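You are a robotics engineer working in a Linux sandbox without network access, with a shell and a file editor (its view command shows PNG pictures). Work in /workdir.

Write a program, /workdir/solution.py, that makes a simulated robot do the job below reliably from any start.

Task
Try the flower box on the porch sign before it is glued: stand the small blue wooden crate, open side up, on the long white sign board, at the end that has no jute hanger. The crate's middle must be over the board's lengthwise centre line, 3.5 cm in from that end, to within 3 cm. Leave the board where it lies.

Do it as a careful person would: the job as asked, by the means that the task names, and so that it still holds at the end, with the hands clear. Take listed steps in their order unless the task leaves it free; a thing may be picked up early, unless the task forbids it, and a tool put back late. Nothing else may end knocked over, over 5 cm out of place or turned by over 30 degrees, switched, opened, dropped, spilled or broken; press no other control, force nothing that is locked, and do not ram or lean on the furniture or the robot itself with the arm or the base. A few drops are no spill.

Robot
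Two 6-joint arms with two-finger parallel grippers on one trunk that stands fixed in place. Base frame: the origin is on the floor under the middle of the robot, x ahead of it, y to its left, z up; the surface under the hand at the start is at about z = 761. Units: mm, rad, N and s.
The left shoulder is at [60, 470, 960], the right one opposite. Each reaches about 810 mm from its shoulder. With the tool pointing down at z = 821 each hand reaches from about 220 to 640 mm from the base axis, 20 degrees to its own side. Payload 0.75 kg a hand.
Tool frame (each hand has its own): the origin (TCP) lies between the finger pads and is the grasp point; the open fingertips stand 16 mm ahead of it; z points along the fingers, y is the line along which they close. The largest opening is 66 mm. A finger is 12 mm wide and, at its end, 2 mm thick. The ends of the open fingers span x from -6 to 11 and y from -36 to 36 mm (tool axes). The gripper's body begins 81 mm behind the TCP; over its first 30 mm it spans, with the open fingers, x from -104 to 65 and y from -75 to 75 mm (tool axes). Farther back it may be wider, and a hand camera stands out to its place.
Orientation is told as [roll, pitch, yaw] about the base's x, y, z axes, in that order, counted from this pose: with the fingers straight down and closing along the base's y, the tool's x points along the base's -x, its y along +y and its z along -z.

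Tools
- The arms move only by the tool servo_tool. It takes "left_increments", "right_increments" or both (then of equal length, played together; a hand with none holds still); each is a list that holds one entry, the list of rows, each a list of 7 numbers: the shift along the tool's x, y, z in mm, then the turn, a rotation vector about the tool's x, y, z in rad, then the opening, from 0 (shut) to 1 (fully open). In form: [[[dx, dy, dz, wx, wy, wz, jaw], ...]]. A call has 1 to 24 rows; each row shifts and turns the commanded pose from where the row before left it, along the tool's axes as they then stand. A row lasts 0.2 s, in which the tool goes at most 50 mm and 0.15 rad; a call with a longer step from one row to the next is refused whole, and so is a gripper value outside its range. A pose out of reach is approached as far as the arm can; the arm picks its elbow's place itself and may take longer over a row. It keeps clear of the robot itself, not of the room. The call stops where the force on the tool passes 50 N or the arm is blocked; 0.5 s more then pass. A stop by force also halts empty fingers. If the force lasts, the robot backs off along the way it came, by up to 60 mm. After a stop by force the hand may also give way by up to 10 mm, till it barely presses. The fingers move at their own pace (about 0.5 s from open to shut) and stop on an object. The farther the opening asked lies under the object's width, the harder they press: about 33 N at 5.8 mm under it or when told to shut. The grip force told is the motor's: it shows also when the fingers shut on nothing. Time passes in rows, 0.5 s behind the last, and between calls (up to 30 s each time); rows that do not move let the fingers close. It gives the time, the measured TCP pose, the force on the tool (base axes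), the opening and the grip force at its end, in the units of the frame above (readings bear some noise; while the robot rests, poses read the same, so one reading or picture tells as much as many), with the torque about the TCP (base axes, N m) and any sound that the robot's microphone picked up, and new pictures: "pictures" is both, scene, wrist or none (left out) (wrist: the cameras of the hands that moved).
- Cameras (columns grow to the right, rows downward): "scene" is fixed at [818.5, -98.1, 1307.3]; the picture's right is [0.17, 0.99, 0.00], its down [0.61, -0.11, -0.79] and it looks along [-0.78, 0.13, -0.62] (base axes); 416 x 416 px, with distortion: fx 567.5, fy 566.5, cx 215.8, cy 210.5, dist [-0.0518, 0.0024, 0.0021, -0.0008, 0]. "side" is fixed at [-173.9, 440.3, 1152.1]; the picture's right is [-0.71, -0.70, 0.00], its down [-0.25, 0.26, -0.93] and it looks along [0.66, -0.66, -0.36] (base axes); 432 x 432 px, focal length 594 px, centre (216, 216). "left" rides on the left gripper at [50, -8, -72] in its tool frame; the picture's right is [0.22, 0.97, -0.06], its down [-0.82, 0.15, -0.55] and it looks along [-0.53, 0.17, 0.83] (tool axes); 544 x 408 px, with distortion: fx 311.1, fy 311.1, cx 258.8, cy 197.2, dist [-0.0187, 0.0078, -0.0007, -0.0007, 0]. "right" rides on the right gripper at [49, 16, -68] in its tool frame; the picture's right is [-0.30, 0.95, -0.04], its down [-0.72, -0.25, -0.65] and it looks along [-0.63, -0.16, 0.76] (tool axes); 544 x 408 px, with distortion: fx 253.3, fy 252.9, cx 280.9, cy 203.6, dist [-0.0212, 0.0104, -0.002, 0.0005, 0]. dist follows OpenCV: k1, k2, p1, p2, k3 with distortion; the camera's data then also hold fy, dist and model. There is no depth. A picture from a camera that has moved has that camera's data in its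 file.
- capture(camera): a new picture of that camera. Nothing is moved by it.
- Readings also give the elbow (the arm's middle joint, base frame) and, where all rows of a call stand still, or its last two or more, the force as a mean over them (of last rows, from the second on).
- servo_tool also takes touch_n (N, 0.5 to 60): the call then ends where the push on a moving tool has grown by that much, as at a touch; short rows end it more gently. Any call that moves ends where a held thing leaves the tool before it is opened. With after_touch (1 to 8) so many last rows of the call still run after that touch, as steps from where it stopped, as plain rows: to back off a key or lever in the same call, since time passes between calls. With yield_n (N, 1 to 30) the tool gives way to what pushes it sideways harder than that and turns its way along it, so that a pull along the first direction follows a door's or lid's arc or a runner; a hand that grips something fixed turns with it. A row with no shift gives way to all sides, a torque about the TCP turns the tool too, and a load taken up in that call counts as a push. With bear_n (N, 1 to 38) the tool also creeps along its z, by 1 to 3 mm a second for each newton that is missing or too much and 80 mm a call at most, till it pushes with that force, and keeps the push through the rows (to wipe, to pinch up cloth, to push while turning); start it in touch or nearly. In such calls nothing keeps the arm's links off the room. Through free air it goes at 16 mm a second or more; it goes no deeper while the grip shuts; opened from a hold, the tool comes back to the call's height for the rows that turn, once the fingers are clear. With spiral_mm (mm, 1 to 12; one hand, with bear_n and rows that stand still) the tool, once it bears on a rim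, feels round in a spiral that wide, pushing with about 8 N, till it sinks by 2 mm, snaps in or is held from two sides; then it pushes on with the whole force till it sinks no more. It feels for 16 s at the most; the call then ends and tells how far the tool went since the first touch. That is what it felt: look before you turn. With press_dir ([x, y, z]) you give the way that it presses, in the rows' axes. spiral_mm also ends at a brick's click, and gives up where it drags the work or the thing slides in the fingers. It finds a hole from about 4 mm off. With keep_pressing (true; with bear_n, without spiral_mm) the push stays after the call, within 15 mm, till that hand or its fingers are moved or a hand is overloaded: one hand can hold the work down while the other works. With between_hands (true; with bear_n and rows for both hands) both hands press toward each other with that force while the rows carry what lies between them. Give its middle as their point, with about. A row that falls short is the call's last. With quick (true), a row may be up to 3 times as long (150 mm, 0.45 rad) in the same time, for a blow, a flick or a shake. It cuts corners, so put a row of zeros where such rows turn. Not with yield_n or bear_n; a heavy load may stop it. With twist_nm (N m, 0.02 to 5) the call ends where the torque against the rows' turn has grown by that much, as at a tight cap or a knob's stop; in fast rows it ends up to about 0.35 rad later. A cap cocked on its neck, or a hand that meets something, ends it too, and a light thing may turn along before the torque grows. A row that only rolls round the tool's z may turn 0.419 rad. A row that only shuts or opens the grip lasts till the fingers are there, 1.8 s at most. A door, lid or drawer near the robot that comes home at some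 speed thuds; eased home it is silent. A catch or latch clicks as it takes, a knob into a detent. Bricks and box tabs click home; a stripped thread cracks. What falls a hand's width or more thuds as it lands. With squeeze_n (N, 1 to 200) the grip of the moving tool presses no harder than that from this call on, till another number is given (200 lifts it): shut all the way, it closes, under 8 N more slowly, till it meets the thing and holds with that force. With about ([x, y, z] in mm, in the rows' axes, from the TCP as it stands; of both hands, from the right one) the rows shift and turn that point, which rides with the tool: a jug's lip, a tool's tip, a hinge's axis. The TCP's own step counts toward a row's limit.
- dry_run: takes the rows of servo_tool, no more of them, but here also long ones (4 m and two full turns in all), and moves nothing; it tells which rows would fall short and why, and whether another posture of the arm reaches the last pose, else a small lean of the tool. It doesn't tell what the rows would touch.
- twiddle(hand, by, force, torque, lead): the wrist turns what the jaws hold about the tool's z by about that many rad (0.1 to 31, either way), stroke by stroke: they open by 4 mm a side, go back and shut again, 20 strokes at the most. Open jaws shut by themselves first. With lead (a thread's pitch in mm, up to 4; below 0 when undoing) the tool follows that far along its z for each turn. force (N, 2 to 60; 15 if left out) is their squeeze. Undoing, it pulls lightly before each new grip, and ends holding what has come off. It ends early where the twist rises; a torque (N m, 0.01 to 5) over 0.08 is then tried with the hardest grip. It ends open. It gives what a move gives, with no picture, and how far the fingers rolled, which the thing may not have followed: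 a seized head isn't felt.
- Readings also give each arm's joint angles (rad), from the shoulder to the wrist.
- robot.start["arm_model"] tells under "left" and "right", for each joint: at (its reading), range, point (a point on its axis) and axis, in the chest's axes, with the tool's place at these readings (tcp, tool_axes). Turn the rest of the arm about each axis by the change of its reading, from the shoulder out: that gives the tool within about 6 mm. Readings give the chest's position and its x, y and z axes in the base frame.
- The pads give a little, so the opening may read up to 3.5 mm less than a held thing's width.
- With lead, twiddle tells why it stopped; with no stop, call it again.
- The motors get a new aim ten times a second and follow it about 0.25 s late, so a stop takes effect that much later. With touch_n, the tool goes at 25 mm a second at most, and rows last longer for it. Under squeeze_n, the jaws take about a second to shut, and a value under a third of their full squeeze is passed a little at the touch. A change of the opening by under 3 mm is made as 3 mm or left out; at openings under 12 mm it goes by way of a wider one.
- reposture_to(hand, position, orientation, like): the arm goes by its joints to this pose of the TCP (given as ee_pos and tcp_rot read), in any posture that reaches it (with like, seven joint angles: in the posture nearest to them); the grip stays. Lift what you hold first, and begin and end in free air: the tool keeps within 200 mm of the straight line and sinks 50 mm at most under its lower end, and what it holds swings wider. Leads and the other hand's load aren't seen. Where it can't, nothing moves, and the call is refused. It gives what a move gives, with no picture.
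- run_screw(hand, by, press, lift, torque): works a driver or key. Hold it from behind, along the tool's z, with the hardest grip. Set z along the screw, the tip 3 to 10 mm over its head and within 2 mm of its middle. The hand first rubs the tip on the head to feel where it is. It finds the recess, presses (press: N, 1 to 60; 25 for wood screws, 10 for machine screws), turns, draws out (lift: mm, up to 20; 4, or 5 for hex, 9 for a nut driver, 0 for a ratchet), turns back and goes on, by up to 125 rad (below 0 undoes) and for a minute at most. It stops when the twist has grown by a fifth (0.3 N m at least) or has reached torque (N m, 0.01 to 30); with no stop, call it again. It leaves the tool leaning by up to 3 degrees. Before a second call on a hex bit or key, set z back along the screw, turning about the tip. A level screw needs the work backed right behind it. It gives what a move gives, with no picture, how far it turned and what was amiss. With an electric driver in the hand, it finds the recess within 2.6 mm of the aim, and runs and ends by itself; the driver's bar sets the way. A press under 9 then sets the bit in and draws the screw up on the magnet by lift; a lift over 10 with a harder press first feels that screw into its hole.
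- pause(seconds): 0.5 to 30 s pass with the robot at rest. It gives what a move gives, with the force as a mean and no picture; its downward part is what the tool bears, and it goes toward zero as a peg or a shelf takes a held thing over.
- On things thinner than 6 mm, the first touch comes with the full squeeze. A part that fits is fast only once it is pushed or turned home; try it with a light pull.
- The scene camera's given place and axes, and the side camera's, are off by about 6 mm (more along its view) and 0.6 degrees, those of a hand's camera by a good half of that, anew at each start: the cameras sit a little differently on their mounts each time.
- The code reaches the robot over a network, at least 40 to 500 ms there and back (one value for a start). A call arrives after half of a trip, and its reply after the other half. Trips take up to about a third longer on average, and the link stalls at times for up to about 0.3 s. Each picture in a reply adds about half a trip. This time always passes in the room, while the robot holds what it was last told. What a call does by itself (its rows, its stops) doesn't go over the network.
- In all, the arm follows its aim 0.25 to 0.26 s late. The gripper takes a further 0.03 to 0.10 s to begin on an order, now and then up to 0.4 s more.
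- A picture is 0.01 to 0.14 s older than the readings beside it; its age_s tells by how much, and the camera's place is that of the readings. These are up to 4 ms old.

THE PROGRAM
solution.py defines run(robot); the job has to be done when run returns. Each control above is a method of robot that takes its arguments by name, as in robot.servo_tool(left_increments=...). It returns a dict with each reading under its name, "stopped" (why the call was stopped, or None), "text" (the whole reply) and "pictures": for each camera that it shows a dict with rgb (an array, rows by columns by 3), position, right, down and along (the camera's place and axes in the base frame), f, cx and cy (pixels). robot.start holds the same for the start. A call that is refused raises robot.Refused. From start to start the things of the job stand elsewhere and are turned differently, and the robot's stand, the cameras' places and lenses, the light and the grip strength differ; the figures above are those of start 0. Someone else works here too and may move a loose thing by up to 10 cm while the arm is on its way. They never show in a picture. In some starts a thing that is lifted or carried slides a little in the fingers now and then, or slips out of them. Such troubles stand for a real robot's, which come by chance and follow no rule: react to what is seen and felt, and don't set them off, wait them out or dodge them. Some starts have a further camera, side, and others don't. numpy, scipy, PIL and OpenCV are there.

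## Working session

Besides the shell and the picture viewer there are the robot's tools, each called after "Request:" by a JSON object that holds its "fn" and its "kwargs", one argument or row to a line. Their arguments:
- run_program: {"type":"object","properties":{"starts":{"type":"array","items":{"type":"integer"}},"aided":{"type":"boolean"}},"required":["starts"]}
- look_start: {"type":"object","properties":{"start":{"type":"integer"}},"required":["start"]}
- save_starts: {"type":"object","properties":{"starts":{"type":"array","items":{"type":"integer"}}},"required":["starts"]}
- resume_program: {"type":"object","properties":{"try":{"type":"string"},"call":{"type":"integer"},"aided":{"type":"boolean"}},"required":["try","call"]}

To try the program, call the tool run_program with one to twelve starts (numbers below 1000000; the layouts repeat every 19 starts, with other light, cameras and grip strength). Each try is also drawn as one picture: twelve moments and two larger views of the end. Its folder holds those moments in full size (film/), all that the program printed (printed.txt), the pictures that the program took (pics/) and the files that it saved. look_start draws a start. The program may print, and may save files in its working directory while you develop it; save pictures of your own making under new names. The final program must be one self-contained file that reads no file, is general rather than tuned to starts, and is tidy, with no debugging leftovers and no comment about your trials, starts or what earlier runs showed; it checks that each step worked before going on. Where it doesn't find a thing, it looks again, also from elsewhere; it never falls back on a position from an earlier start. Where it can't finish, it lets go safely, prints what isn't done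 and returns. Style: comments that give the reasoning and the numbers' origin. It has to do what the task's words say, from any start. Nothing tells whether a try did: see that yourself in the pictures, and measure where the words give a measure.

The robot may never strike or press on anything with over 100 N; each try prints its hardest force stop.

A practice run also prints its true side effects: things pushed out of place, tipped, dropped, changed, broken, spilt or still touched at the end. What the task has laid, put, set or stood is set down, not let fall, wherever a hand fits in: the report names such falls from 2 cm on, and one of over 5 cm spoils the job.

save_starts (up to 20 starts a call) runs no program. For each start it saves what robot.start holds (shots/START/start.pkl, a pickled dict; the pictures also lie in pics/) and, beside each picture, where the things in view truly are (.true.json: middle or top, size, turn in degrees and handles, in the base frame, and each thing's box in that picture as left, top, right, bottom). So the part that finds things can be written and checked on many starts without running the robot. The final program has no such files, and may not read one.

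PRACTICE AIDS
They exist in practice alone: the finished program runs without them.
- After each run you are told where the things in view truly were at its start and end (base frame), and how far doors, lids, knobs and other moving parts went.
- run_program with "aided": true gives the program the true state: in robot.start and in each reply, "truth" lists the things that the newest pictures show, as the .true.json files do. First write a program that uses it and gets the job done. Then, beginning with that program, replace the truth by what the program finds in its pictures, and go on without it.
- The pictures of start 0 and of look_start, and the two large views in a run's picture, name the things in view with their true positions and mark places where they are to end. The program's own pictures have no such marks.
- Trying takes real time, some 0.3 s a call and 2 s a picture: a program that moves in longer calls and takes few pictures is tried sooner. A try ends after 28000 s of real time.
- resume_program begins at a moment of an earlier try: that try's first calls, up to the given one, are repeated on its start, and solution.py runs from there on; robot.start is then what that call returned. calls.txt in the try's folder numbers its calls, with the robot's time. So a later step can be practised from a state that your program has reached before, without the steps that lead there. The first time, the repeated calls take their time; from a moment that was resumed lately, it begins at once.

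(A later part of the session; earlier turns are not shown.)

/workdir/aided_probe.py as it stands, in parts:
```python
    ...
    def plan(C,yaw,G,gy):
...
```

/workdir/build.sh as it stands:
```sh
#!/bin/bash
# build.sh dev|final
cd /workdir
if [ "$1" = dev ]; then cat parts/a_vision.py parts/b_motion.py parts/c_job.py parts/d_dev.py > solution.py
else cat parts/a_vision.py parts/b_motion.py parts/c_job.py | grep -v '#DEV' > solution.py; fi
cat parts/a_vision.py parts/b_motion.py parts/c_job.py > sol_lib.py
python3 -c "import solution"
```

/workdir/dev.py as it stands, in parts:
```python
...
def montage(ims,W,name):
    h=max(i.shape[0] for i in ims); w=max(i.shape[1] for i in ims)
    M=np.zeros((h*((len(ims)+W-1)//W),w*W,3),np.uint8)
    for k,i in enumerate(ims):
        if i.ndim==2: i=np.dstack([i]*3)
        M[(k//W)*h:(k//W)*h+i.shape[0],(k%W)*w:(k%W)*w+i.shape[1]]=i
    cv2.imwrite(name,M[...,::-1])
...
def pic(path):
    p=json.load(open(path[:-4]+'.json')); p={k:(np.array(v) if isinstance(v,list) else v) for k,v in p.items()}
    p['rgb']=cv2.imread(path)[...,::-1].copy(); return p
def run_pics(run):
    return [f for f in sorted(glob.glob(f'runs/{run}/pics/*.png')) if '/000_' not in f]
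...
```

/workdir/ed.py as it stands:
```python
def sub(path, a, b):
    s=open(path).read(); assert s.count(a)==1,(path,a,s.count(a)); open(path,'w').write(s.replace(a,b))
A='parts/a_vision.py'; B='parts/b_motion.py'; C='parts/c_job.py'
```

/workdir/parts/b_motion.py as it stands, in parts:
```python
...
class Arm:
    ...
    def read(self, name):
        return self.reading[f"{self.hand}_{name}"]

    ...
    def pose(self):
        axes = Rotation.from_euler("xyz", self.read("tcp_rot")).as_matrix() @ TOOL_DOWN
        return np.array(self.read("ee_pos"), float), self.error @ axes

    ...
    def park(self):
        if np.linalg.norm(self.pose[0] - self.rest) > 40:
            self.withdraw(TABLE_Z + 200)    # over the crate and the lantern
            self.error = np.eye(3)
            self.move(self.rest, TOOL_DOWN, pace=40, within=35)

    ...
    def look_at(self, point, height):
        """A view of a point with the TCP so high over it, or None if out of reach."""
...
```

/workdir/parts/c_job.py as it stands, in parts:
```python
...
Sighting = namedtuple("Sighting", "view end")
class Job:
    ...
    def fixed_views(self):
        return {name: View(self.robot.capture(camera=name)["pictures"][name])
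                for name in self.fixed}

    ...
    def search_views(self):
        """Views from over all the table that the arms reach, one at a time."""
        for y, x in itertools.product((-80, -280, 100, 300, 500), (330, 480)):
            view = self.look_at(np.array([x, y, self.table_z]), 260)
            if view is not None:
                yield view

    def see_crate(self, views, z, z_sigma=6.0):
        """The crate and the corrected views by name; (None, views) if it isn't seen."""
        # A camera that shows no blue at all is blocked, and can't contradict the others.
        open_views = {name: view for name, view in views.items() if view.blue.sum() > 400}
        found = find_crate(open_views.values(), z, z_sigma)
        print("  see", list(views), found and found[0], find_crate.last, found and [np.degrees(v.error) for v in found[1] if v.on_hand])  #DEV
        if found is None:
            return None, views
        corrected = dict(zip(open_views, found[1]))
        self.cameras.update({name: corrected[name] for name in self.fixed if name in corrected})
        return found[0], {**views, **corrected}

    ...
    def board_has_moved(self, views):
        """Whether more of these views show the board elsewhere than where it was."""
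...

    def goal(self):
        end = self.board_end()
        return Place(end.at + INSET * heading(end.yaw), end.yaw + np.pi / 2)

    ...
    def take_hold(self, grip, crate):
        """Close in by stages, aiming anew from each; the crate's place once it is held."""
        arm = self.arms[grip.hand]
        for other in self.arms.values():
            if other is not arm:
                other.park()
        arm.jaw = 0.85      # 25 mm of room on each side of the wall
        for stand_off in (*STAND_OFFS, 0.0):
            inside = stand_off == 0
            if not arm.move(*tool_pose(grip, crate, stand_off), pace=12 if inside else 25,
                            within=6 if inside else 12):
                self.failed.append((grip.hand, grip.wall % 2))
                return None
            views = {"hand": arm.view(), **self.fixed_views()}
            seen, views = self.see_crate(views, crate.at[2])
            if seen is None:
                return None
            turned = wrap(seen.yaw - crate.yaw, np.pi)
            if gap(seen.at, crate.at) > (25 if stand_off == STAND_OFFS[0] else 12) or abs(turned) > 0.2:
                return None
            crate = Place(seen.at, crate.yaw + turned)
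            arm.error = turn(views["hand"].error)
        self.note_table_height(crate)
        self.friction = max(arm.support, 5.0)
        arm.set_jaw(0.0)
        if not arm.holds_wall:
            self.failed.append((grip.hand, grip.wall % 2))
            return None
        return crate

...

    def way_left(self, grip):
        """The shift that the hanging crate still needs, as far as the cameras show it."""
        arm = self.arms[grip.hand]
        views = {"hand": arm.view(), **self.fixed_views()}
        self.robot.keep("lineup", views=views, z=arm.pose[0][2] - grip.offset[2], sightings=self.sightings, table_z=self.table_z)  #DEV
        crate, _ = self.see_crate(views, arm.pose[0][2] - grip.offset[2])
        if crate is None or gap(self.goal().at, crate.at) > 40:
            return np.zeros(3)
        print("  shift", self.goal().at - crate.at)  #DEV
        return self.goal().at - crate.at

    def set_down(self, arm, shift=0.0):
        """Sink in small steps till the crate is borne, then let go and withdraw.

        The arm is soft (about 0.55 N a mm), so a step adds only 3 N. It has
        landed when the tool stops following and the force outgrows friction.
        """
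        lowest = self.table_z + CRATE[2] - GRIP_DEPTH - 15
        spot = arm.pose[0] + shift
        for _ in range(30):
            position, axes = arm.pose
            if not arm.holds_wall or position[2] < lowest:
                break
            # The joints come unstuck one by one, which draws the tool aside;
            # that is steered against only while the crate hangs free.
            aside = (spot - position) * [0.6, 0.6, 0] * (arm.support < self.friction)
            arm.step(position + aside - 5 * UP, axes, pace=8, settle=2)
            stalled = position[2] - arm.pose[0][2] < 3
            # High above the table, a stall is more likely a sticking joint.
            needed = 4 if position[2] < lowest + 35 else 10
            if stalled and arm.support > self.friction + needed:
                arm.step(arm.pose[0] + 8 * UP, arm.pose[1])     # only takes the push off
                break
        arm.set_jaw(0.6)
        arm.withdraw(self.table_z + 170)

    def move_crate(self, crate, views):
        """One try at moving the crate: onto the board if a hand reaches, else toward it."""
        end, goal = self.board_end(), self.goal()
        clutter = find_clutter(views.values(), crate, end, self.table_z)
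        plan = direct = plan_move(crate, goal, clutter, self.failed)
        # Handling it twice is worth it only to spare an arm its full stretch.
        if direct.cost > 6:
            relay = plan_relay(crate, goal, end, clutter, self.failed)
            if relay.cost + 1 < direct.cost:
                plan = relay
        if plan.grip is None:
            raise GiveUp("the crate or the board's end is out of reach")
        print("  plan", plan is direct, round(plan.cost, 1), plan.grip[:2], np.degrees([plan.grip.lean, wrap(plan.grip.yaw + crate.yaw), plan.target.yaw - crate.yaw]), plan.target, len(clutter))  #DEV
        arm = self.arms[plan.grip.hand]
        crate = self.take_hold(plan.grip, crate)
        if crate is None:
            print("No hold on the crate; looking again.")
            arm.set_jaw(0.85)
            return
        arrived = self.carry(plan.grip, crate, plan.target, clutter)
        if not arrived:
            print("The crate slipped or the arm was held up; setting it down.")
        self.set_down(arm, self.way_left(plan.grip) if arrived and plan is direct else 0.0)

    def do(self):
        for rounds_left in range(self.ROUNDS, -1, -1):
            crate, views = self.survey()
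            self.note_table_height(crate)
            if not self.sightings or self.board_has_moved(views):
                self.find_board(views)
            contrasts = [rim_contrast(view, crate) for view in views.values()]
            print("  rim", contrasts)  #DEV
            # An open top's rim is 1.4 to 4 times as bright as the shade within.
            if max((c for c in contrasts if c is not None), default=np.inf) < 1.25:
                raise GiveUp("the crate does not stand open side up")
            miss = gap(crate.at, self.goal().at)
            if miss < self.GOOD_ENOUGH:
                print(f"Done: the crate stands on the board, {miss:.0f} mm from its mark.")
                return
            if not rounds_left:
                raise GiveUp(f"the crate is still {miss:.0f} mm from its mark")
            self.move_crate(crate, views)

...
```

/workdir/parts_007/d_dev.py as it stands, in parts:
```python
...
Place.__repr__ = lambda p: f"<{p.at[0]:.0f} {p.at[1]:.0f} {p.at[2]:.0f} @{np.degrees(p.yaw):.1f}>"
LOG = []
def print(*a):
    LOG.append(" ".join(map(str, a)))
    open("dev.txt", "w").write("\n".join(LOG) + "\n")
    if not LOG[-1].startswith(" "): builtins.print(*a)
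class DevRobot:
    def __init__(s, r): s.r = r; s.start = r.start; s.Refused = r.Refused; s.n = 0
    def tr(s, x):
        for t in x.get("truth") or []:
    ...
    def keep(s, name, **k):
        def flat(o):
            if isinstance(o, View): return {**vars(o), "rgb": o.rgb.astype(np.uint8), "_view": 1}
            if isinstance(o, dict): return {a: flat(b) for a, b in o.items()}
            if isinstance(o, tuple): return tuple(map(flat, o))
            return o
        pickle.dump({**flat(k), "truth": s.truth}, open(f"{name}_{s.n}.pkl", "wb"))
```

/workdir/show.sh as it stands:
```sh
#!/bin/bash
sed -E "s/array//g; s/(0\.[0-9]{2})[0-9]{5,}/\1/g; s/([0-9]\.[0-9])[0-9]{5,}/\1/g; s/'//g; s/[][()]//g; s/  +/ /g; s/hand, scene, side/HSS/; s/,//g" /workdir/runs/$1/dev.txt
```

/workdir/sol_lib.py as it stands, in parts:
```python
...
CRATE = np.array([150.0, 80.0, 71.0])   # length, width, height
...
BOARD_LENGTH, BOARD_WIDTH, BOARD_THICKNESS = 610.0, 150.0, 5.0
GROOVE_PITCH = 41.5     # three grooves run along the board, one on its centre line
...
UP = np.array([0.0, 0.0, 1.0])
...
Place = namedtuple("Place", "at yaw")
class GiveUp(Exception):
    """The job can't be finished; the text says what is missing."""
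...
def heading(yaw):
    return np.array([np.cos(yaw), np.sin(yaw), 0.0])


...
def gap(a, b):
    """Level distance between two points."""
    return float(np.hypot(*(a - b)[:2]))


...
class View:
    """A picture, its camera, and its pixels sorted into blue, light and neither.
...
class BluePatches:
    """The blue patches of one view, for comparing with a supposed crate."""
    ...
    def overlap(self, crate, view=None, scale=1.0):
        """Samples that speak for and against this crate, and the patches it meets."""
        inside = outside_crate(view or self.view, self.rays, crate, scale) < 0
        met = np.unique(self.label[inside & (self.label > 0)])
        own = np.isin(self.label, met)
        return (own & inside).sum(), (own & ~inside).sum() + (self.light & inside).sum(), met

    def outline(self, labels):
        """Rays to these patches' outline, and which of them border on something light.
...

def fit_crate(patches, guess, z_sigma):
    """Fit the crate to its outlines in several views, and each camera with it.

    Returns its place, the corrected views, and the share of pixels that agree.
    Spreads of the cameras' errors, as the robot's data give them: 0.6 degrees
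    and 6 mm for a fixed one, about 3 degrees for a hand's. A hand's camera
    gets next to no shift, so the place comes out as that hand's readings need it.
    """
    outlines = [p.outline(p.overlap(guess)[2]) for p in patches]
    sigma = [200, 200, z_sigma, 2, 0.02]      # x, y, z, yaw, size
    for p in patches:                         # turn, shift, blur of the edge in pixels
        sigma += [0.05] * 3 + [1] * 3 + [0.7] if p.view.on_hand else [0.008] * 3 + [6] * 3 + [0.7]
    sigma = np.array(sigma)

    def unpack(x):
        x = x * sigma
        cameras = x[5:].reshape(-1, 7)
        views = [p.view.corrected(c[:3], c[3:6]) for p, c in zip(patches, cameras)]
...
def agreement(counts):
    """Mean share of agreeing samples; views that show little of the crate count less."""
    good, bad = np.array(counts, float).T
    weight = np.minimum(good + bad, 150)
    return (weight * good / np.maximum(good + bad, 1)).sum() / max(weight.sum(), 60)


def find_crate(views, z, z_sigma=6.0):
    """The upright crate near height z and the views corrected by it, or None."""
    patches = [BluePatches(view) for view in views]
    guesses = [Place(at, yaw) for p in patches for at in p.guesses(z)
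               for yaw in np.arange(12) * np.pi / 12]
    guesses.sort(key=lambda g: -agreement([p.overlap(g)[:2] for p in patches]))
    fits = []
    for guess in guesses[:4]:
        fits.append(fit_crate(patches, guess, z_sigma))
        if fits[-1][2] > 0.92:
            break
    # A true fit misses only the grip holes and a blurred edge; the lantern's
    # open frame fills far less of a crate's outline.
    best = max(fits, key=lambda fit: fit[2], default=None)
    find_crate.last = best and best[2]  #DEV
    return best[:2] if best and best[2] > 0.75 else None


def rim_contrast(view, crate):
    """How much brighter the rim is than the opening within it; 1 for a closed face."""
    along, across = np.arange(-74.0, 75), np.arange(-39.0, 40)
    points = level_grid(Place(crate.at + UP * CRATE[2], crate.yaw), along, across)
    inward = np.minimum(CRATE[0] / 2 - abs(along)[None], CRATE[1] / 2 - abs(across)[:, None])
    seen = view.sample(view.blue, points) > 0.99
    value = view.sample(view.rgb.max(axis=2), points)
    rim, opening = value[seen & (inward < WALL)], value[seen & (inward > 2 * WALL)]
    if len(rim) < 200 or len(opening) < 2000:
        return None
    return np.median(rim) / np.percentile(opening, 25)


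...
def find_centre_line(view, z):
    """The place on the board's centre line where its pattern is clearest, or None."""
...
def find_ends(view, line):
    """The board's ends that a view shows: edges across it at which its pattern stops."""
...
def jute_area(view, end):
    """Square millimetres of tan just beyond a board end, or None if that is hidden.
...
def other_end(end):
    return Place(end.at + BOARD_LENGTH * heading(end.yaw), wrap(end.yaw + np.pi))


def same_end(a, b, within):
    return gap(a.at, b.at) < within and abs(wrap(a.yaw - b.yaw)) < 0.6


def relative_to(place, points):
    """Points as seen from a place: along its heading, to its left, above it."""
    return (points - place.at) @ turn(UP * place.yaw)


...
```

```bash
cd /workdir && python3 - <<'EOF'
from ed import *
sub(A,'def fit_crate(patches, guess, z_sigma):','def fit_crate(patches, guess):')
sub(A,'sigma = [200, 200, z_sigma, 2, 0.02]      # x, y, z, yaw, size','sigma = [200, 200, 6, 2, 0.02]            # x, y, z, yaw, size')
s=open(A).read()
a=s.index('def find_crate('); b=s.index('def rim_contrast')
s=s[:a]+'''def find_crate(views, z, expected=None):
    """The upright crate near height z and the views corrected by it, or None."""
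    patches = [BluePatches(view) for view in views]
    guesses = [Place(at, yaw) for p in patches for at in p.guesses(z)
               for yaw in np.arange(12) * np.pi / 12]
    guesses.sort(key=lambda g: -agreement([p.overlap(g)[:2] for p in patches]))
    if expected is not None:
        guesses.insert(0, expected)
    fits = []
    for guess in guesses[:7]:
        fits.append(fit_crate(patches, guess))
        if fits[-1][2] > 0.92:
            break
    # A true fit misses only the grip holes and a blurred edge; the lantern's
    # open frame fills far less of a crate's outline.
    best = max(fits, key=lambda fit: fit[2], default=None)
    find_crate.last = best and best[2]  #DEV
    return best[:2] if best and best[2] > 0.83 else None


'''+s[b:]
open(A,'w').write(s)

s=open(C).read()
a=s.index('    def see_crate('); b=s.index('    def goal(self)')
s=s[:a]+'''    def see_crate(self, views, expected=None):
        """The crate (or None), and the views by name as the crate corrects them.

        A fixed camera that disagrees is blocked or out of date, and is left out.
        """
        z = self.table_z if expected is None else expected.at[2]
        spare = [name for name in reversed(self.fixed) if name in views]
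        for count in range(len(views)):
            for left_out in itertools.combinations(spare, count):
                used = [name for name in views if name not in left_out]
                found = find_crate([views[name] for name in used], z, expected)
                print("  see", used, found and found[0], find_crate.last, found and [np.degrees(v.error) for v in found[1] if v.on_hand])  #DEV
                if found is not None:
                    views = {**views, **dict(zip(used, found[1]))}
                    self.cameras.update({name: views[name] for name in used if name in spare})
                    return found[0], views
        return None, views

    def survey(self):
        """Find the standing crate, if need be by a search, and confirm it from above."""
        for arm in self.arms.values():
            arm.park()
        fixed = self.fixed_views()
        for views in itertools.chain([fixed], ({"hand": view} for view in self.search_views())):
            crate, _ = self.see_crate(views)
            above = None if crate is None else self.look_at(crate.at + UP * CRATE[2], 150)
            if above is not None:
                crate, views = self.see_crate({**fixed, "hand": above}, crate)
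                if crate is not None:
                    return crate, views
        raise GiveUp("no upright blue crate was found within reach")

    def see_board(self, view):
        """The board's centre line (or None) and its ends, as far as a view shows them."""
        line = find_centre_line(view, self.table_z + BOARD_THICKNESS)
        ends = [] if line is None else find_ends(view, line)
        print("  board", "hand" if view.on_hand else "fixed", round(find_centre_line.last, 1), [(e, np.array(find_ends.last[id(e)], float)) for e in ends])  #DEV
        return line, ends

    def inspect_end(self, expected, crate):
        """From close by: where an end lies, and how much jute (None if that is hidden)."""
        jute = None
        for inward, height in ((30, 190), (70, 250)):
            view = self.look_at(expected.at + inward * heading(expected.yaw), height)
            if view is None:
                continue
            if view.blue.mean() > 0.01:     # the crate shows, and tells the camera's tilt
                view = self.see_crate({**self.fixed_views(), "hand": view}, crate)[1]["hand"]
            line, ends = self.see_board(view)
            for end in ends:
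                if same_end(end, expected, 150):
                    return end, jute_area(view, end)
            if line is not None:            # an end under the crate still lies on the line
                along = relative_to(line, expected.at)[0]
                expected = Place(line.at + along * heading(line.yaw), expected.yaw)
            if jute is None:
                jute = jute_area(view, expected)
        return expected, jute

    def find_board(self, views, crate):
        """Find the board, and look at both its ends to tell which has no hanger."""
        seen = {name: self.see_board(views[name])[1] for name in self.fixed}
        searched = (end for view in self.search_views() for end in self.see_board(view)[1])
        first = next(itertools.chain(*seen.values(), searched), None)
        if first is None:
            raise GiveUp("the sign board was not found")
        near, near_jute = self.inspect_end(first, crate)
        # A hand's camera is degrees off in heading: too much over the board's length.
        far, far_jute = self.inspect_end(other_end(Place(near.at, first.yaw)), crate)
        print("  jute", near_jute, far_jute)  #DEV
        # The hanger shows as some 500 square mm of tan, a bare end as none.
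        # Seeing one end well is enough, so a hidden one counts as undecided.
        near_jute, far_jute = (120 if area is None else area for area in (near_jute, far_jute))
        if abs(near_jute - far_jute) < 60:
            raise GiveUp("could not tell which end of the board has the hanger")
        bare = near if near_jute < far_jute else far
        self.sightings = {name: Sighting(views[name], end) for name, ends in seen.items()
                          for end in ends if same_end(end, bare, 60)}
        self.sightings["hand"] = Sighting(None, bare)

    def board_end(self):
        """The bare end: the mean of its sightings, under the latest camera corrections.

        Crate and board are thus measured by the same cameras, whose errors
        cancel. A steep view counts more than a flat one, a hand's little.
        """
        z = self.table_z + BOARD_THICKNESS
        points, headings, weights = [], [], []
        for name, (view, end) in self.sightings.items():
            point, weight = np.array([*end.at[:2], z]), 0.1
            if name in self.cameras:
                now = self.cameras[name]
                ray = (end.at - view.position) @ view.axes.T @ now.axes
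                point = now.position + ray * (z - now.position[2]) / ray[2]
                weight = ray[2] ** 2 / (ray @ ray)
            points.append(point)
            headings.append(heading(end.yaw))
            weights.append(weight)
        # A camera that took an edge for a groove is off by a whole slat, so
        # only the weightiest group of sightings that agree counts.
        groups = np.array([[gap(a, b) < 30 for a in points] for b in points]) * weights
        weights = max(groups, key=sum)
        x, y, _ = np.average(headings, axis=0, weights=weights)
        return Place(np.average(points, axis=0, weights=weights), np.arctan2(y, x))

    def follow_board(self, views):
        """Note small shifts of the board; False if most views show it elsewhere."""
        known, votes = self.board_end(), 0
        for name, view in views.items():
            line, ends = self.see_board(view)
            if line is None:
                continue
            end = next((end for end in ends if same_end(end, known, 200)), None)
            off = abs(relative_to(line, known.at)[1]) if end is None else gap(end.at, known.at)
            print("  off", off)  #DEV
            votes += 1 if off < GROOVE_PITCH / 2 else -1
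            if off < GROOVE_PITCH / 2 and end is not None:
                self.sightings[name] = Sighting(view, end)
        return votes >= 0

'''+s[b:]
open(C,'w').write(s)
sub(C,'''            views = {"hand": arm.view(), **self.fixed_views()}
            seen, views = self.see_crate(views, crate.at[2])
''','''            seen, views = self.see_crate({**self.fixed_views(), "hand": arm.view()}, crate)
''')
s=open(C).read()
a=s.index('    def way_left('); b=s.index('    def set_down(')
s=s[:a]+'''    def way_left(self, grip, target):
        """The shift that the hanging crate still needs, as far as the cameras show it."""
        arm = self.arms[grip.hand]
        aloft = Place(np.array([*target.at[:2], arm.pose[0][2] - grip.offset[2]]), target.yaw)
        views = {**self.fixed_views(), "hand": arm.view()}
        self.robot.keep("lineup", views=views, aloft=aloft, sightings=self.sightings, table_z=self.table_z)  #DEV
        crate, _ = self.see_crate(views, aloft)
        if crate is None or gap(self.goal().at, crate.at) > 40:
            return np.zeros(3)
        print("  shift", self.goal().at - crate.at)  #DEV
        return self.goal().at - crate.at

'''+s[b:]
open(C,'w').write(s)
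sub(C,'''        self.set_down(arm, self.way_left(plan.grip) if arrived and plan is direct else 0.0)
''','''        shift = self.way_left(plan.grip, plan.target) if arrived and plan is direct else 0.0
        self.set_down(arm, shift)
''')
sub(C,'''            if not self.sightings or self.board_has_moved(views):
                self.find_board(views)
''','''            if not self.sightings or not self.follow_board(views):
                self.find_board(views, crate)
''')
sub('parts/d_dev.py','''s.Refused = r.Refused; s.n = 0
''','''s.Refused = r.Refused; s.n = 0; s.hide()
    def hide(s):
        s.start = {**s.start, "pictures": {k: v for k, v in s.start["pictures"].items() if k not in HIDE}}
''')
sub('parts/d_dev.py','LOG = []\n','LOG = []\nHIDE = ("side",)\n')
EOF
cat > summ.py <<'EOF'
"""one line a run: the important values of dev.txt"""
import sys,glob,re
for d in sorted(glob.glob(f'runs/{sys.argv[1]}_*'),key=lambda x:int(x.split('start')[1])):
    t=open(d+'/dev.txt').read()
    ag=[float(x) for x in re.findall(r'> (0\.\d+|1\.0)',''.join(l+'\n' for l in t.splitlines() if l.startswith('  see')))]
    sl=[float(x) for x in re.findall(r'slid (\S+)',t)]
    fz=[float(x) for x in re.findall(r'Fz (\S+)',t)]
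    plans=[f"{'D' if a=='True' else 'R'}{h[0]}{w}" for a,h,w in re.findall(r"plan (\w+) \S+ \('(\w+)', (\d)",t)]
    print(d[5:],'agr%.2f'%min(ag),'none',len(re.findall(r'see .*\] None',t)),'jute',*re.findall(r'jute (.*)',t),'slid',max(sl,default=0),'Fz',max(fz),*plans,*re.findall(r'crowded (\S+)',t),'off',[round(float(x)) for x in re.findall(r'off (\S+)',t)])
EOF
./build.sh dev; sed -i 's/hand, scene, side/scene, side, hand/' show.sh; cat t2.py
```

```text
from dev import *
import sys,time; sys.path.insert(0,'parts')
from a_vision import *
np.set_printoptions(precision=1,suppress=True)
rows={}
for s in ALL:
    d,T=load(s); c=T['small crate']; C=np.array([*c['centre'][:2],c['foot_top_z'][0]])
    V={k:View(p,np.array(d[k+'_ee_pos']) if k in('left','right') else None) for k,p in d['pictures'].items()}
    for names in (('scene',),('scene','side'),('scene','right')):
        t=time.time(); r=find_crate([V[n] for n in names],761); t=time.time()-t
        if r is None: print(s,names,'none',find_crate.last); continue
        e=[*(r[0].at-C),np.degrees(wrap(r[0].yaw-np.radians(c['yaw']),np.pi)),find_crate.last*100,t,rim_contrast(r[1][0],r[0]) or 9]
        rows.setdefault(names,[]).append(e)
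        if np.hypot(*e[:2])>18 or abs(e[3])>3 or e[4]<88: print(s,names,np.array(e))
for k,v in rows.items(): v=np.array(v); print(k,len(v),'mean',v.mean(0),'sd',v.std(0),'min',v.min(0),'max',v.max(0))
```

Request:
{"fn": "run_program", "kwargs": {
  "starts": [17,19,20,22,23,25,28,38],
  "aided": true
}}

```text
start 17: the program ran to its end; ended at 106 s after 63 calls; force stops 0; side effects: none; picture: runs/008_start17/film.png
truly, at the start (base frame, mm): small crate middle [289.0, -78.0, 800.0], turned -87.0 degrees; sign board foot end top [378.0, 106.0, 769.0], turned -87.0 degrees; number three middle [543.0, 163.0, 768.0], turned 7.0 degrees; tealight switch middle [531.0, 254.0, 772.0], slid to 0.0 (shut 0.0, open 6.0); number seven middle [501.0, 37.0, 768.0], turned -50.0 degrees; battery tealight middle [551.0, 252.0, 782.0], turned -89.0 degrees; sign board middle [365.0, 370.0, 768.0], turned -87.0 degrees; lantern door middle [521.0, 389.0, 810.0], turned to 0.0 degrees (shut 0.0, open 130.0); small lantern middle [553.0, 379.0, 826.0], turned -110.0 degrees; number four middle [591.0, -5.0, 768.0], turned 27.0 degrees; glue gun plug middle [466.0, -416.0, 832.0], turned -177.0 degrees; small hook middle [608.0, -126.0, 790.0], turned -59.0 degrees; hot glue stick middle [588.0, -255.0, 770.0], turned 5.0 degrees; glue gun cord middle [522.0, -376.0, 770.0]; paint dish middle [518.0, 522.0, 778.0], turned -87.0 degrees
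truly, at the end (base frame, mm): small crate middle [380.0, 100.0, 805.0], turned 3.0 degrees; sign board foot end top [378.0, 106.0, 769.0], turned -87.0 degrees; lantern door middle [521.0, 389.0, 810.0], turned to 0.0 degrees (shut 0.0, open 130.0); small lantern middle [553.0, 379.0, 826.0], turned -110.0 degrees; paint dish middle [518.0, 522.0, 778.0], turned -87.0 degrees; glue gun plug middle [466.0, -416.0, 832.0], turned -177.0 degrees; sign board middle [365.0, 370.0, 768.0], turned -87.0 degrees; paint dish middle [613.0, 527.0, 778.0], turned -87.0 degrees; battery tealight middle [551.0, 252.0, 782.0], turned -89.0 degrees; glue gun cord middle [522.0, -376.0, 770.0]; jute hanger middle [349.0, 716.0, 767.0]; foam brush middle [681.0, 609.0, 771.0], turned 9.0 degrees; number three middle [543.0, 163.0, 768.0], turned 7.0 degrees; art brush middle [702.0, 666.0, 769.0], turned 5.0 degrees; wooden plaque middle [546.0, 789.0, 770.0], turned -84.0 degrees
truly, parts that move: tealight switch slides from 0 (shut) to 6 (open) mm: 0 at the start, 0 to 0 on the way, 0 at the end; lantern door turns from 0 (shut) to 130 (open) degrees: 0 at the start, 0 to 0 on the way, 0 at the end; lantern ring turns from -95 (shut) to 95 (open) degrees: -0 at the start, -0 to -0 on the way, -0 at the end; tool drawer slides from 0 (shut) to 320 (open) mm: 0 at the start, 0 to 0 on the way, 0 at the end
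Done: the crate stands on the board, 6 mm from its mark.

start 19: the program ran to its end; ended at 85 s after 62 calls; force stops 0; side effects: none; picture: runs/008_start19/film.png
truly, at the start (base frame, mm): small crate middle [387.0, -76.0, 797.0], turned -93.0 degrees; sign board foot end top [373.0, 103.0, 766.0], turned -93.0 degrees; lantern ring middle [572.0, 342.0, 897.0], turned to -0.0 degrees (shut -95.0, open 95.0); sign board middle [387.0, 368.0, 765.0], turned -93.0 degrees; battery tealight middle [562.0, 245.0, 778.0], turned -97.0 degrees; lantern door middle [538.0, 342.0, 807.0], turned to 0.0 degrees (shut 0.0, open 130.0); number seven middle [519.0, 36.0, 764.0], turned -8.0 degrees; number three middle [573.0, 146.0, 764.0], turned -26.0 degrees; small lantern middle [572.0, 342.0, 822.0], turned -93.0 degrees; number four middle [552.0, -37.0, 765.0], turned -17.0 degrees; small hook middle [573.0, -132.0, 786.0], turned -51.0 degrees; hot glue stick middle [544.0, -277.0, 766.0], turned -1.0 degrees; glue gun plug middle [407.0, -424.0, 828.0], turned 177.0 degrees; glue gun cord middle [467.0, -390.0, 767.0]
truly, at the end (base frame, mm): small crate middle [370.0, 100.0, 802.0], turned 178.0 degrees; sign board foot end top [373.0, 103.0, 766.0], turned -93.0 degrees; glue gun plug middle [407.0, -424.0, 828.0], turned 177.0 degrees; sign board middle [387.0, 368.0, 765.0], turned -93.0 degrees; glue gun cord middle [467.0, -390.0, 767.0]; lantern ring middle [572.0, 342.0, 897.0], turned to -0.0 degrees (shut -95.0, open 95.0); small lantern middle [572.0, 342.0, 822.0], turned -93.0 degrees; paint dish middle [555.0, 504.0, 774.0], turned -93.0 degrees; hot glue stick middle [544.0, -277.0, 766.0], turned -1.0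 degrees
truly, parts that move: lantern ring turns from -95 (shut) to 95 (open) degrees: -0 at the start, -0 to -0 on the way, -0 at the end; lantern door turns from 0 (shut) to 130 (open) degrees: 0 at the start, 0 to 0 on the way, 0 at the end; tealight switch slides from 0 (shut) to 6 (open) mm: 0 at the start, 0 to 0 on the way, 0 at the end
Done: the crate stands on the board, 1 mm from its mark.

start 20: the program ran to its end; ended at 90 s after 66 calls; force stops 0; side effects: none; picture: runs/008_start20/film.png
truly, at the start (base frame, mm): small crate middle [400.0, -238.0, 805.0], turned -96.0 degrees; sign board foot end top [407.0, 55.0, 773.0], turned -95.0 degrees; glue gun plug middle [420.0, -474.0, 836.0], turned 174.0 degrees; small hook middle [495.0, -182.0, 794.0], turned -98.0 degrees; hot glue stick middle [563.0, -332.0, 774.0], turned -4.0 degrees; glue gun cord middle [481.0, -442.0, 774.0]; number three middle [559.0, 69.0, 772.0], turned -32.0 degrees; number four middle [618.0, -99.0, 772.0], turned -42.0 degrees; hot glue stick middle [725.0, -446.0, 918.0], turned 16.0 degrees; tealight switch middle [572.0, 182.0, 776.0], slid to 0.0 (shut 0.0, open 6.0); glue gun switch middle [703.0, -434.0, 806.0], slid to 0.0 (shut 0.0, open 9.0); number seven middle [621.0, 9.0, 772.0], turned -28.0 degrees; battery tealight middle [592.0, 180.0, 786.0], turned -88.0 degrees; sign board middle [432.0, 319.0, 773.0], turned -96.0 degrees; hot glue gun middle [792.0, -427.0, 851.0], turned 16.0 degrees; lantern ring middle [650.0, 279.0, 905.0], turned to -0.0 degrees (shut -95.0, open 95.0)
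truly, at the end (base frame, mm): small crate middle [400.0, 53.0, 810.0], turned -5.0 degrees; sign board foot end top [407.0, 55.0, 773.0], turned -95.0 degrees; glue gun plug middle [420.0, -474.0, 836.0], turned 174.0 degrees; glue gun cord middle [481.0, -442.0, 774.0]; sign board middle [432.0, 319.0, 773.0], turned -96.0 degrees; jute hanger middle [466.0, 663.0, 772.0]; hot glue stick middle [563.0, -332.0, 774.0], turned -4.0 degrees; paint dish middle [606.0, 448.0, 782.0], turned -96.0 degrees
truly, parts that move: tealight switch slides from 0 (shut) to 6 (open) mm: 0 at the start, 0 to 0 on the way, 0 at the end; glue gun switch slides from 0 (shut) to 9 (open) mm: 0 at the start, 0 to 0 on the way, 0 at the end; lantern ring turns from -95 (shut) to 95 (open) degrees: -0 at the start, -0 to -0 on the way, -0 at the end; glue gun trigger turns from 0 (shut) to 24 (open) degrees: -0 at the start, -0 to -0 on the way, -0 at the end; lantern door turns from 0 (shut) to 130 (open) degrees: 0 at the start, 0 to 0 on the way, 0 at the end
Done: the crate stands on the board, 3 mm from its mark.

start 22: the program ran to its end; ended at 75 s after 62 calls; force stops 0; side effects: none; picture: runs/008_start22/film.png
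truly, at the start (base frame, mm): small crate middle [376.0, -70.0, 799.0], turned -97.0 degrees; sign board foot end top [403.0, 137.0, 767.0], turned -97.0 degrees; sign board middle [433.0, 400.0, 767.0], turned -97.0 degrees; number three middle [547.0, 168.0, 766.0], turned 52.0 degrees; lantern ring middle [611.0, 401.0, 899.0], turned to -0.0 degrees (shut -95.0, open 95.0); lantern door middle [577.0, 397.0, 808.0], turned to 0.0 degrees (shut 0.0, open 130.0); tealight switch middle [604.0, 306.0, 770.0], slid to 0.0 (shut 0.0, open 6.0); number seven middle [535.0, 62.0, 766.0], turned -21.0 degrees; battery tealight middle [619.0, 319.0, 780.0], turned -40.0 degrees; small lantern middle [611.0, 401.0, 824.0], turned -87.0 degrees; glue gun plug middle [405.0, -392.0, 830.0], turned 173.0 degrees; number four middle [553.0, -8.0, 766.0], turned 1.0 degrees; small hook middle [589.0, -100.0, 788.0], turned -144.0 degrees; hot glue stick middle [551.0, -253.0, 768.0], turned -5.0 degrees; tool drawer middle [438.0, 9.0, 662.0], slid to 0.0 (shut 0.0, open 320.0); glue gun cord middle [466.0, -361.0, 768.0]
truly, at the end (base frame, mm): small crate middle [401.0, 133.0, 804.0], turned -6.0 degrees; sign board foot end top [403.0, 137.0, 767.0], turned -97.0 degrees; glue gun plug middle [405.0, -392.0, 830.0], turned 173.0 degrees; lantern ring middle [611.0, 401.0, 899.0], turned to -0.0 degrees (shut -95.0, open 95.0); sign board middle [433.0, 400.0, 767.0], turned -97.0 degrees; small lantern middle [611.0, 401.0, 824.0], turned -87.0 degrees; paint dish middle [609.0, 525.0, 776.0], turned -97.0 degrees; glue gun cord middle [466.0, -361.0, 768.0]; number three middle [547.0, 168.0, 766.0], turned 52.0 degrees
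truly, parts that move: lantern ring turns from -95 (shut) to 95 (open) degrees: -0 at the start, -0 to -0 on the way, -0 at the end; lantern door turns from 0 (shut) to 130 (open) degrees: 0 at the start, 0 to 0 on the way, 0 at the end; tealight switch slides from 0 (shut) to 6 (open) mm: 0 at the start, 0 to 0 on the way, 0 at the end; tool drawer slides from 0 (shut) to 320 (open) mm: 0 at the start, 0 to 0 on the way, 0 at the end
Done: the crate stands on the board, 2 mm from its mark.

start 23: the program ran to its end; ended at 176 s after 133 calls; force stops 0; side effects: none; picture: runs/008_start23/film.png
truly, at the start (base frame, mm): small crate middle [411.0, -58.0, 805.0], turned -96.0 degrees; sign board foot end top [485.0, 81.0, 774.0], turned -95.0 degrees; sign board middle [510.0, 345.0, 773.0], turned -96.0 degrees; small hook middle [605.0, -171.0, 795.0], turned -103.0 degrees; battery tealight middle [628.0, 272.0, 787.0], turned -119.0 degrees; number seven middle [617.0, 22.0, 773.0], turned -48.0 degrees; glue gun plug middle [498.0, -448.0, 837.0], turned 174.0 degrees; number three middle [683.0, 110.0, 773.0], turned 28.0 degrees; hot glue stick middle [641.0, -306.0, 775.0], turned -4.0 degrees; tool drawer middle [522.0, -46.0, 669.0], slid to 0.0 (shut 0.0, open 320.0); glue gun cord middle [559.0, -416.0, 775.0]; number four middle [677.0, -87.0, 773.0], turned -15.0 degrees; lantern door middle [672.0, 342.0, 815.0], turned to 0.0 degrees (shut 0.0, open 130.0); lantern ring middle [698.0, 363.0, 906.0], turned to -0.0 degrees (shut -95.0, open 95.0); small lantern middle [698.0, 363.0, 831.0], turned -55.0 degrees
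truly, at the end (base frame, mm): small crate middle [487.0, 80.0, 810.0], turned 175.0 degrees; sign board foot end top [485.0, 81.0, 774.0], turned -95.0 degrees; glue gun plug middle [498.0, -448.0, 837.0], turned 174.0 degrees; sign board middle [510.0, 345.0, 773.0], turned -96.0 degrees; glue gun cord middle [559.0, -416.0, 775.0]
truly, parts that move: tool drawer slides from 0 (shut) to 320 (open) mm: 0 at the start, 0 to 0 on the way, 0 at the end; lantern door turns from 0 (shut) to 130 (open) degrees: 0 at the start, 0 to 0 on the way, 0 at the end; lantern ring turns from -95 (shut) to 95 (open) degrees: -0 at the start, -0 to -0 on the way, -0 at the end; tealight switch slides from 0 (shut) to 6 (open) mm: 0 at the start, 0 to 0 on the way, 0 at the end
The crate slipped or the arm was held up; setting it down.
Done: the crate stands on the board, 4 mm from its mark.

start 25: the program ran to its end; ended at 108 s after 80 calls; force stops 0; side effects: none; picture: runs/008_start25/film.png
truly, at the start (base frame, mm): small crate middle [405.0, -113.0, 790.0], turned -86.0 degrees; sign board foot end top [352.0, 134.0, 759.0], turned -86.0 degrees; number three middle [524.0, 202.0, 758.0], turned 24.0 degrees; battery tealight middle [502.0, 280.0, 771.0], turned -88.0 degrees; number seven middle [536.0, 78.0, 757.0], turned -50.0 degrees; lantern ring middle [518.0, 412.0, 890.0], turned to -0.0 degrees (shut -95.0, open 95.0); number four middle [578.0, 13.0, 757.0], turned 19.0 degrees; sign board middle [334.0, 398.0, 758.0], turned -86.0 degrees; small lantern middle [518.0, 412.0, 815.0], turned -110.0 degrees; small hook middle [500.0, -104.0, 780.0], turned -125.0 degrees; glue gun plug middle [450.0, -386.0, 821.0], turned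 -176.0 degrees; hot glue stick middle [568.0, -222.0, 759.0], turned 6.0 degrees; glue gun cord middle [505.0, -344.0, 760.0]
truly, at the end (base frame, mm): small crate middle [361.0, 129.0, 795.0], turned -173.0 degrees; sign board foot end top [352.0, 134.0, 759.0], turned -86.0 degrees; glue gun plug middle [450.0, -386.0, 821.0], turned -176.0 degrees; sign board middle [334.0, 398.0, 758.0], turned -86.0 degrees; small lantern middle [518.0, 412.0, 815.0], turned -110.0 degrees; paint dish middle [484.0, 554.0, 767.0], turned -86.0 degrees; glue gun cord middle [505.0, -344.0, 760.0]
truly, parts that move: lantern ring turns from -95 (shut) to 95 (open) degrees: -0 at the start, -0 to -0 on the way, -0 at the end; lantern door turns from 0 (shut) to 130 (open) degrees: 0 at the start, 0 to 0 on the way, 0 at the end; tealight switch slides from 0 (shut) to 6 (open) mm: 0 at the start, 0 to 0 on the way, 0 at the end; glue gun trigger turns from 0 (shut) to 24 (open) degrees: -0 at the start, -0 to -0 on the way, -0 at the end; glue gun switch slides from 0 (shut) to 9 (open) mm: 0 at the start, 0 to 0 on the way, 0 at the end
No hold on the crate; looking again.
Done: the crate stands on the board, 13 mm from its mark.

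start 28: the program ran to its end; ended at 98 s after 67 calls; force stops 0; side effects: none; picture: runs/008_start28/film.png
truly, at the start (base frame, mm): small crate middle [256.0, -84.0, 790.0], turned -85.0 degrees; sign board foot end top [355.0, 135.0, 759.0], turned -85.0 degrees; lantern ring middle [485.0, 426.0, 890.0], turned to -0.0 degrees (shut -95.0, open 95.0); tealight switch middle [445.0, 331.0, 762.0], slid to 0.0 (shut 0.0, open 6.0); battery tealight middle [465.0, 335.0, 771.0], turned -71.0 degrees; number four middle [536.0, 9.0, 758.0], turned 6.0 degrees; number seven middle [535.0, 126.0, 757.0], turned 1.0 degrees; number three middle [545.0, 224.0, 757.0], turned 51.0 degrees; small lantern middle [485.0, 426.0, 815.0], turned -129.0 degrees; sign board middle [333.0, 399.0, 758.0], turned -85.0 degrees; small hook middle [594.0, -55.0, 780.0], turned -37.0 degrees; hot glue stick middle [578.0, -218.0, 759.0], turned 7.0 degrees; lantern door middle [458.0, 446.0, 800.0], turned to 0.0 degrees (shut 0.0, open 130.0); glue gun cord middle [517.0, -341.0, 760.0]; glue stick stub middle [592.0, 480.0, 759.0], turned 42.0 degrees
truly, at the end (base frame, mm): small crate middle [355.0, 132.0, 795.0], turned 6.0 degrees; sign board foot end top [355.0, 135.0, 759.0], turned -85.0 degrees; glue gun plug middle [462.0, -383.0, 821.0], turned -175.0 degrees; lantern ring middle [485.0, 426.0, 890.0], turned to -0.0 degrees (shut -95.0, open 95.0); sign board middle [333.0, 399.0, 758.0], turned -85.0 degrees; lantern door middle [458.0, 446.0, 800.0], turned to 0.0 degrees (shut 0.0, open 130.0); small lantern middle [485.0, 426.0, 815.0], turned -129.0 degrees; glue gun cord middle [517.0, -341.0, 760.0]; paint dish middle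 [481.0, 557.0, 767.0], turned -85.0 degrees; battery tealight middle [465.0, 335.0, 771.0], turned -71.0 degrees; jute hanger middle [305.0, 744.0, 757.0]; hot glue stick middle [578.0, -218.0, 759.0], turned 7.0 degrees; paint dish middle [575.0, 564.0, 767.0], turned -85.0 degrees; glue stick stub middle [592.0, 480.0, 759.0], turned 42.0 degrees
truly, parts that move: lantern ring turns from -95 (shut) to 95 (open) degrees: -0 at the start, -0 to -0 on the way, -0 at the end; tealight switch slides from 0 (shut) to 6 (open) mm: 0 at the start, 0 to 0 on the way, 0 at the end; lantern door turns from 0 (shut) to 130 (open) degrees: 0 at the start, 0 to 0 on the way, 0 at the end; glue gun switch slides from 0 (shut) to 9 (open) mm: 0 at the start, 0 to 0 on the way, 0 at the end; tool drawer slides from 0 (shut) to 320 (open) mm: 0 at the start, 0 to 0 on the way, 0 at the end
Done: the crate stands on the board, 2 mm from its mark.

start 38: the program ran to its end; ended at 81 s after 62 calls; force stops 0; side effects: none; picture: runs/008_start38/film.png
truly, at the start (base frame, mm): small crate middle [387.0, -76.0, 797.0], turned -93.0 degrees; sign board foot end top [373.0, 103.0, 766.0], turned -93.0 degrees; number seven middle [519.0, 36.0, 764.0], turned -8.0 degrees; sign board middle [387.0, 368.0, 765.0], turned -93.0 degrees; lantern ring middle [572.0, 342.0, 897.0], turned to -0.0 degrees (shut -95.0, open 95.0); tealight switch middle [542.0, 250.0, 769.0], slid to 0.0 (shut 0.0, open 6.0); number three middle [573.0, 146.0, 764.0], turned -26.0 degrees; battery tealight middle [562.0, 245.0, 778.0], turned -97.0 degrees; number four middle [552.0, -37.0, 765.0], turned -17.0 degrees; small hook middle [573.0, -132.0, 786.0], turned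 -51.0 degrees; lantern door middle [538.0, 342.0, 807.0], turned to 0.0 degrees (shut 0.0, open 130.0); glue gun plug middle [407.0, -424.0, 828.0], turned 177.0 degrees; hot glue stick middle [544.0, -277.0, 766.0], turned -1.0 degrees; small lantern middle [572.0, 342.0, 822.0], turned -93.0 degrees; tool drawer middle [415.0, -22.0, 660.0], slid to 0.0 (shut 0.0, open 320.0); glue gun cord middle [467.0, -390.0, 767.0]
truly, at the end (base frame, mm): small crate middle [369.0, 101.0, 802.0], turned 180.0 degrees; sign board foot end top [373.0, 103.0, 766.0], turned -93.0 degrees; lantern ring middle [572.0, 342.0, 897.0], turned to -0.0 degrees (shut -95.0, open 95.0); glue gun plug middle [407.0, -424.0, 828.0], turned 177.0 degrees; small lantern middle [572.0, 342.0, 822.0], turned -93.0 degrees; paint dish middle [555.0, 504.0, 774.0], turned -93.0 degrees; sign board middle [387.0, 368.0, 765.0], turned -93.0 degrees; glue gun cord middle [467.0, -390.0, 767.0]; battery tealight middle [562.0, 245.0, 778.0], turned -97.0 degrees; foam brush middle [726.0, 573.0, 768.0], turned 3.0 degrees; hot glue stick middle [544.0, -277.0, 766.0], turned -1.0 degrees
truly, parts that move: lantern ring turns from -95 (shut) to 95 (open) degrees: -0 at the start, -0 to -0 on the way, -0 at the end; tealight switch slides from 0 (shut) to 6 (open) mm: 0 at the start, 0 to 0 on the way, 0 at the end; lantern door turns from 0 (shut) to 130 (open) degrees: 0 at the start, 0 to 0 on the way, 0 at the end; tool drawer slides from 0 (shut) to 320 (open) mm: 0 at the start, 0 to 0 on the way, 0 at the end
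Done: the crate stands on the board, 1 mm from its mark.
```

```bash
cd /workdir && python3 summ.py 008; ./show.sh 008_start23 | grep -B5 -A13 "slipped"; echo; ./show.sh 008_start25 | grep -e board -e shift -e plan -e see | cut -c1-80
```

```text
008_start17 agr0.98 none 0 jute 0 530 slid 0.04 Fz 9.57 Dl0 .......... off [0, 3]
008_start19 agr0.98 none 0 jute 0 482 slid 0.006 Fz 10.43 Dl0 ........ off [3, 2]
008_start20 agr0.99 none 0 jute 0 577 slid 0.001 Fz 9.77 Dr0 ......... off [0, 1]
008_start22 agr0.98 none 0 jute 0 476 slid 0.005 Fz 18.56 Dl0 ........ off [1, 3]
008_start23 agr0.97 none 0 jute None 414 slid 0.097 Fz 13.36 Rr2 Dl2 Dl2 ..... ..... ..... off [2, 2, 1, 2, 0, 2]
008_start25 agr0.98 none 0 jute 0 483 slid 0.001 Fz 15.34 Rr2 Dl0 ........ off [3, 0]
008_start28 agr0.98 none 0 jute 0 450 slid 0.0 Fz 13.62 Dl0 ........... off [0, 3]
008_start38 agr0.98 none 0 jute 0 384 slid 0.0 Fz 11.47 Dl0 ........ off [6, 4]
 62 84s set_jaw l 337 -59 816 Fz 2.33 w 3.1 TRUE 414 -50 769 @175 t0
 crowded .....
 64 86s carry l 330 -54 825 Fz -8.8 w 3.1 TRUE 406 -46 769 @174 t1
 65 87s carry l 332 -60 846 Fz -10.2 w 3.1 TRUE 408 -52 787 @174 t2
 slid 0.097
The crate slipped or the arm was held up; setting it down.
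 67 88s set_down l 333 -61 846 Fz -6.31 w 3.1 TRUE 409 -53 788 @175 t2
 68 90s set_down l 335 -63 847 Fz -2.92 w 3.1 TRUE 411 -55 789 @175 t2
 69 91s set_down l 333 -61 841 Fz -3.55 w 3.1 TRUE 409 -53 783 @175 t2
 70 92s set_down l 333 -61 838 Fz -2.72 w 3.1 TRUE 409 -53 780 @175 t3
 71 93s set_down l 332 -61 835 Fz -1.84 w 3.1 TRUE 409 -53 778 @175 t3
 72 94s set_down l 332 -61 834 Fz -0.85 w 3.1 TRUE 409 -53 776 @175 t3
 73 96s set_down l 332 -62 833 Fz 0.23 w 3.1 TRUE 410 -54 776 @175 t3
 74 97s set_down l 333 -61 830 Fz 1.29 w 3.1 TRUE 410 -53 773 @175 t3
 75 98s set_down l 333 -61 828 Fz 2.39 w 3.1 TRUE 411 -53 771 @175 t4
 76 99s set_down l 333 -61 826 Fz 4.34 w 3.1 TRUE 411 -53 769 @175 t3
 77 101s set_down l 334 -62 825 Fz 6.39 w 3.1 TRUE 411 -53 769 @175 t2
 78 102s set_down l 334 -63 824 Fz 8.02 w 3.1 TRUE 411 -54 769 @175 t1
 79 103s set_down l 334 -63 822 Fz 10.4 w 3.1 TRUE 412 -54 769 @175 t0

 see scene <406 -107 758 @94.7> 0.99 
 see scene hand <416 -120 752 @94.9> 0.99 2.2 1.1 -0.3
 board fixed 2.0 <357 84 757 @94.5> 106.  2.2 -1.3
 see scene hand <416 -103 753 @94.6> 0.99 -4.  3.3 3. 
 board hand 2.3 <360 100 757 @96.0> 38.6 2.4 -1.3
 board hand 0.8 
 board hand 1.8 <290 718 757 @-87.5> 35.2 1.7 -1.4
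 plan False 1.3 right 2 0. 4.9 -0.2 <331 -1 752 @94.8> 95
 see scene hand <411 -119 751 @95.2> 0.99 3.8 1.9 -0.1
 see scene hand <323 -93 750 @95.2> 0.99 0. 0. 0.
 see scene <324 -93 752 @95.2> 0.99 
 see scene hand <339 -103 750 @95.5> 0.99 1.8 1.6 -0.2
 board fixed 2.0 <357 86 755 @94.5> 97.2 2.2 -1.5
 board hand 0.3 
 plan True 2.9 left 0 20. 5.5 -90.8 <354 123 755 @4.8> 84
 see scene hand <340 -98 756 @95.3> 0.99 -2.3 4.7 2.7
 see scene hand <337 -100 759 @95.2> 0.99 -2.5 4.  3. 
 see scene hand <334 -102 757 @95.0> 0.99 -1.2 3.  3.4
 see scene hand <350 132 791 @6.0> 0.98 -3.1 -0.2 3.1
 shift -1.1 -1.8 -29. 
 see scene <357 131 757 @6.8> 0.97 
 see scene hand <372 134 758 @6.7> 0.98 -3.5 2.5 1.7
 board fixed 0.6 
 board hand 2.5 
Done: the crate stands on the board 13 mm from its mark.
```

```bash
cd /workdir && python3 - <<'EOF'
from dev import *
from sol_lib import *
fs=[f for f in run_pics('008_start23') if f.endswith('left.png')]
V=[View(pic(f)) for f in fs]
import io,contextlib
for a,b,f in zip(V,V[1:],fs[1:]):
    ch=ndimage.binary_opening((a.blue&b.light)|(a.light&b.blue),iterations=2); sh=ch.sum()/max(a.blue.sum(),1)
    if abs(sh-0.097)<0.002:
        print(f); m=b.rgb.astype(np.uint8).copy(); m[ch]=(255,0,0)
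        montage([cv2.resize(x.astype(np.uint8),None,fx=.7,fy=.7) for x in (a.rgb,b.rgb,m)],3,'v.png')
EOF
```

```text
runs/008_start23/pics/077_left.png
```

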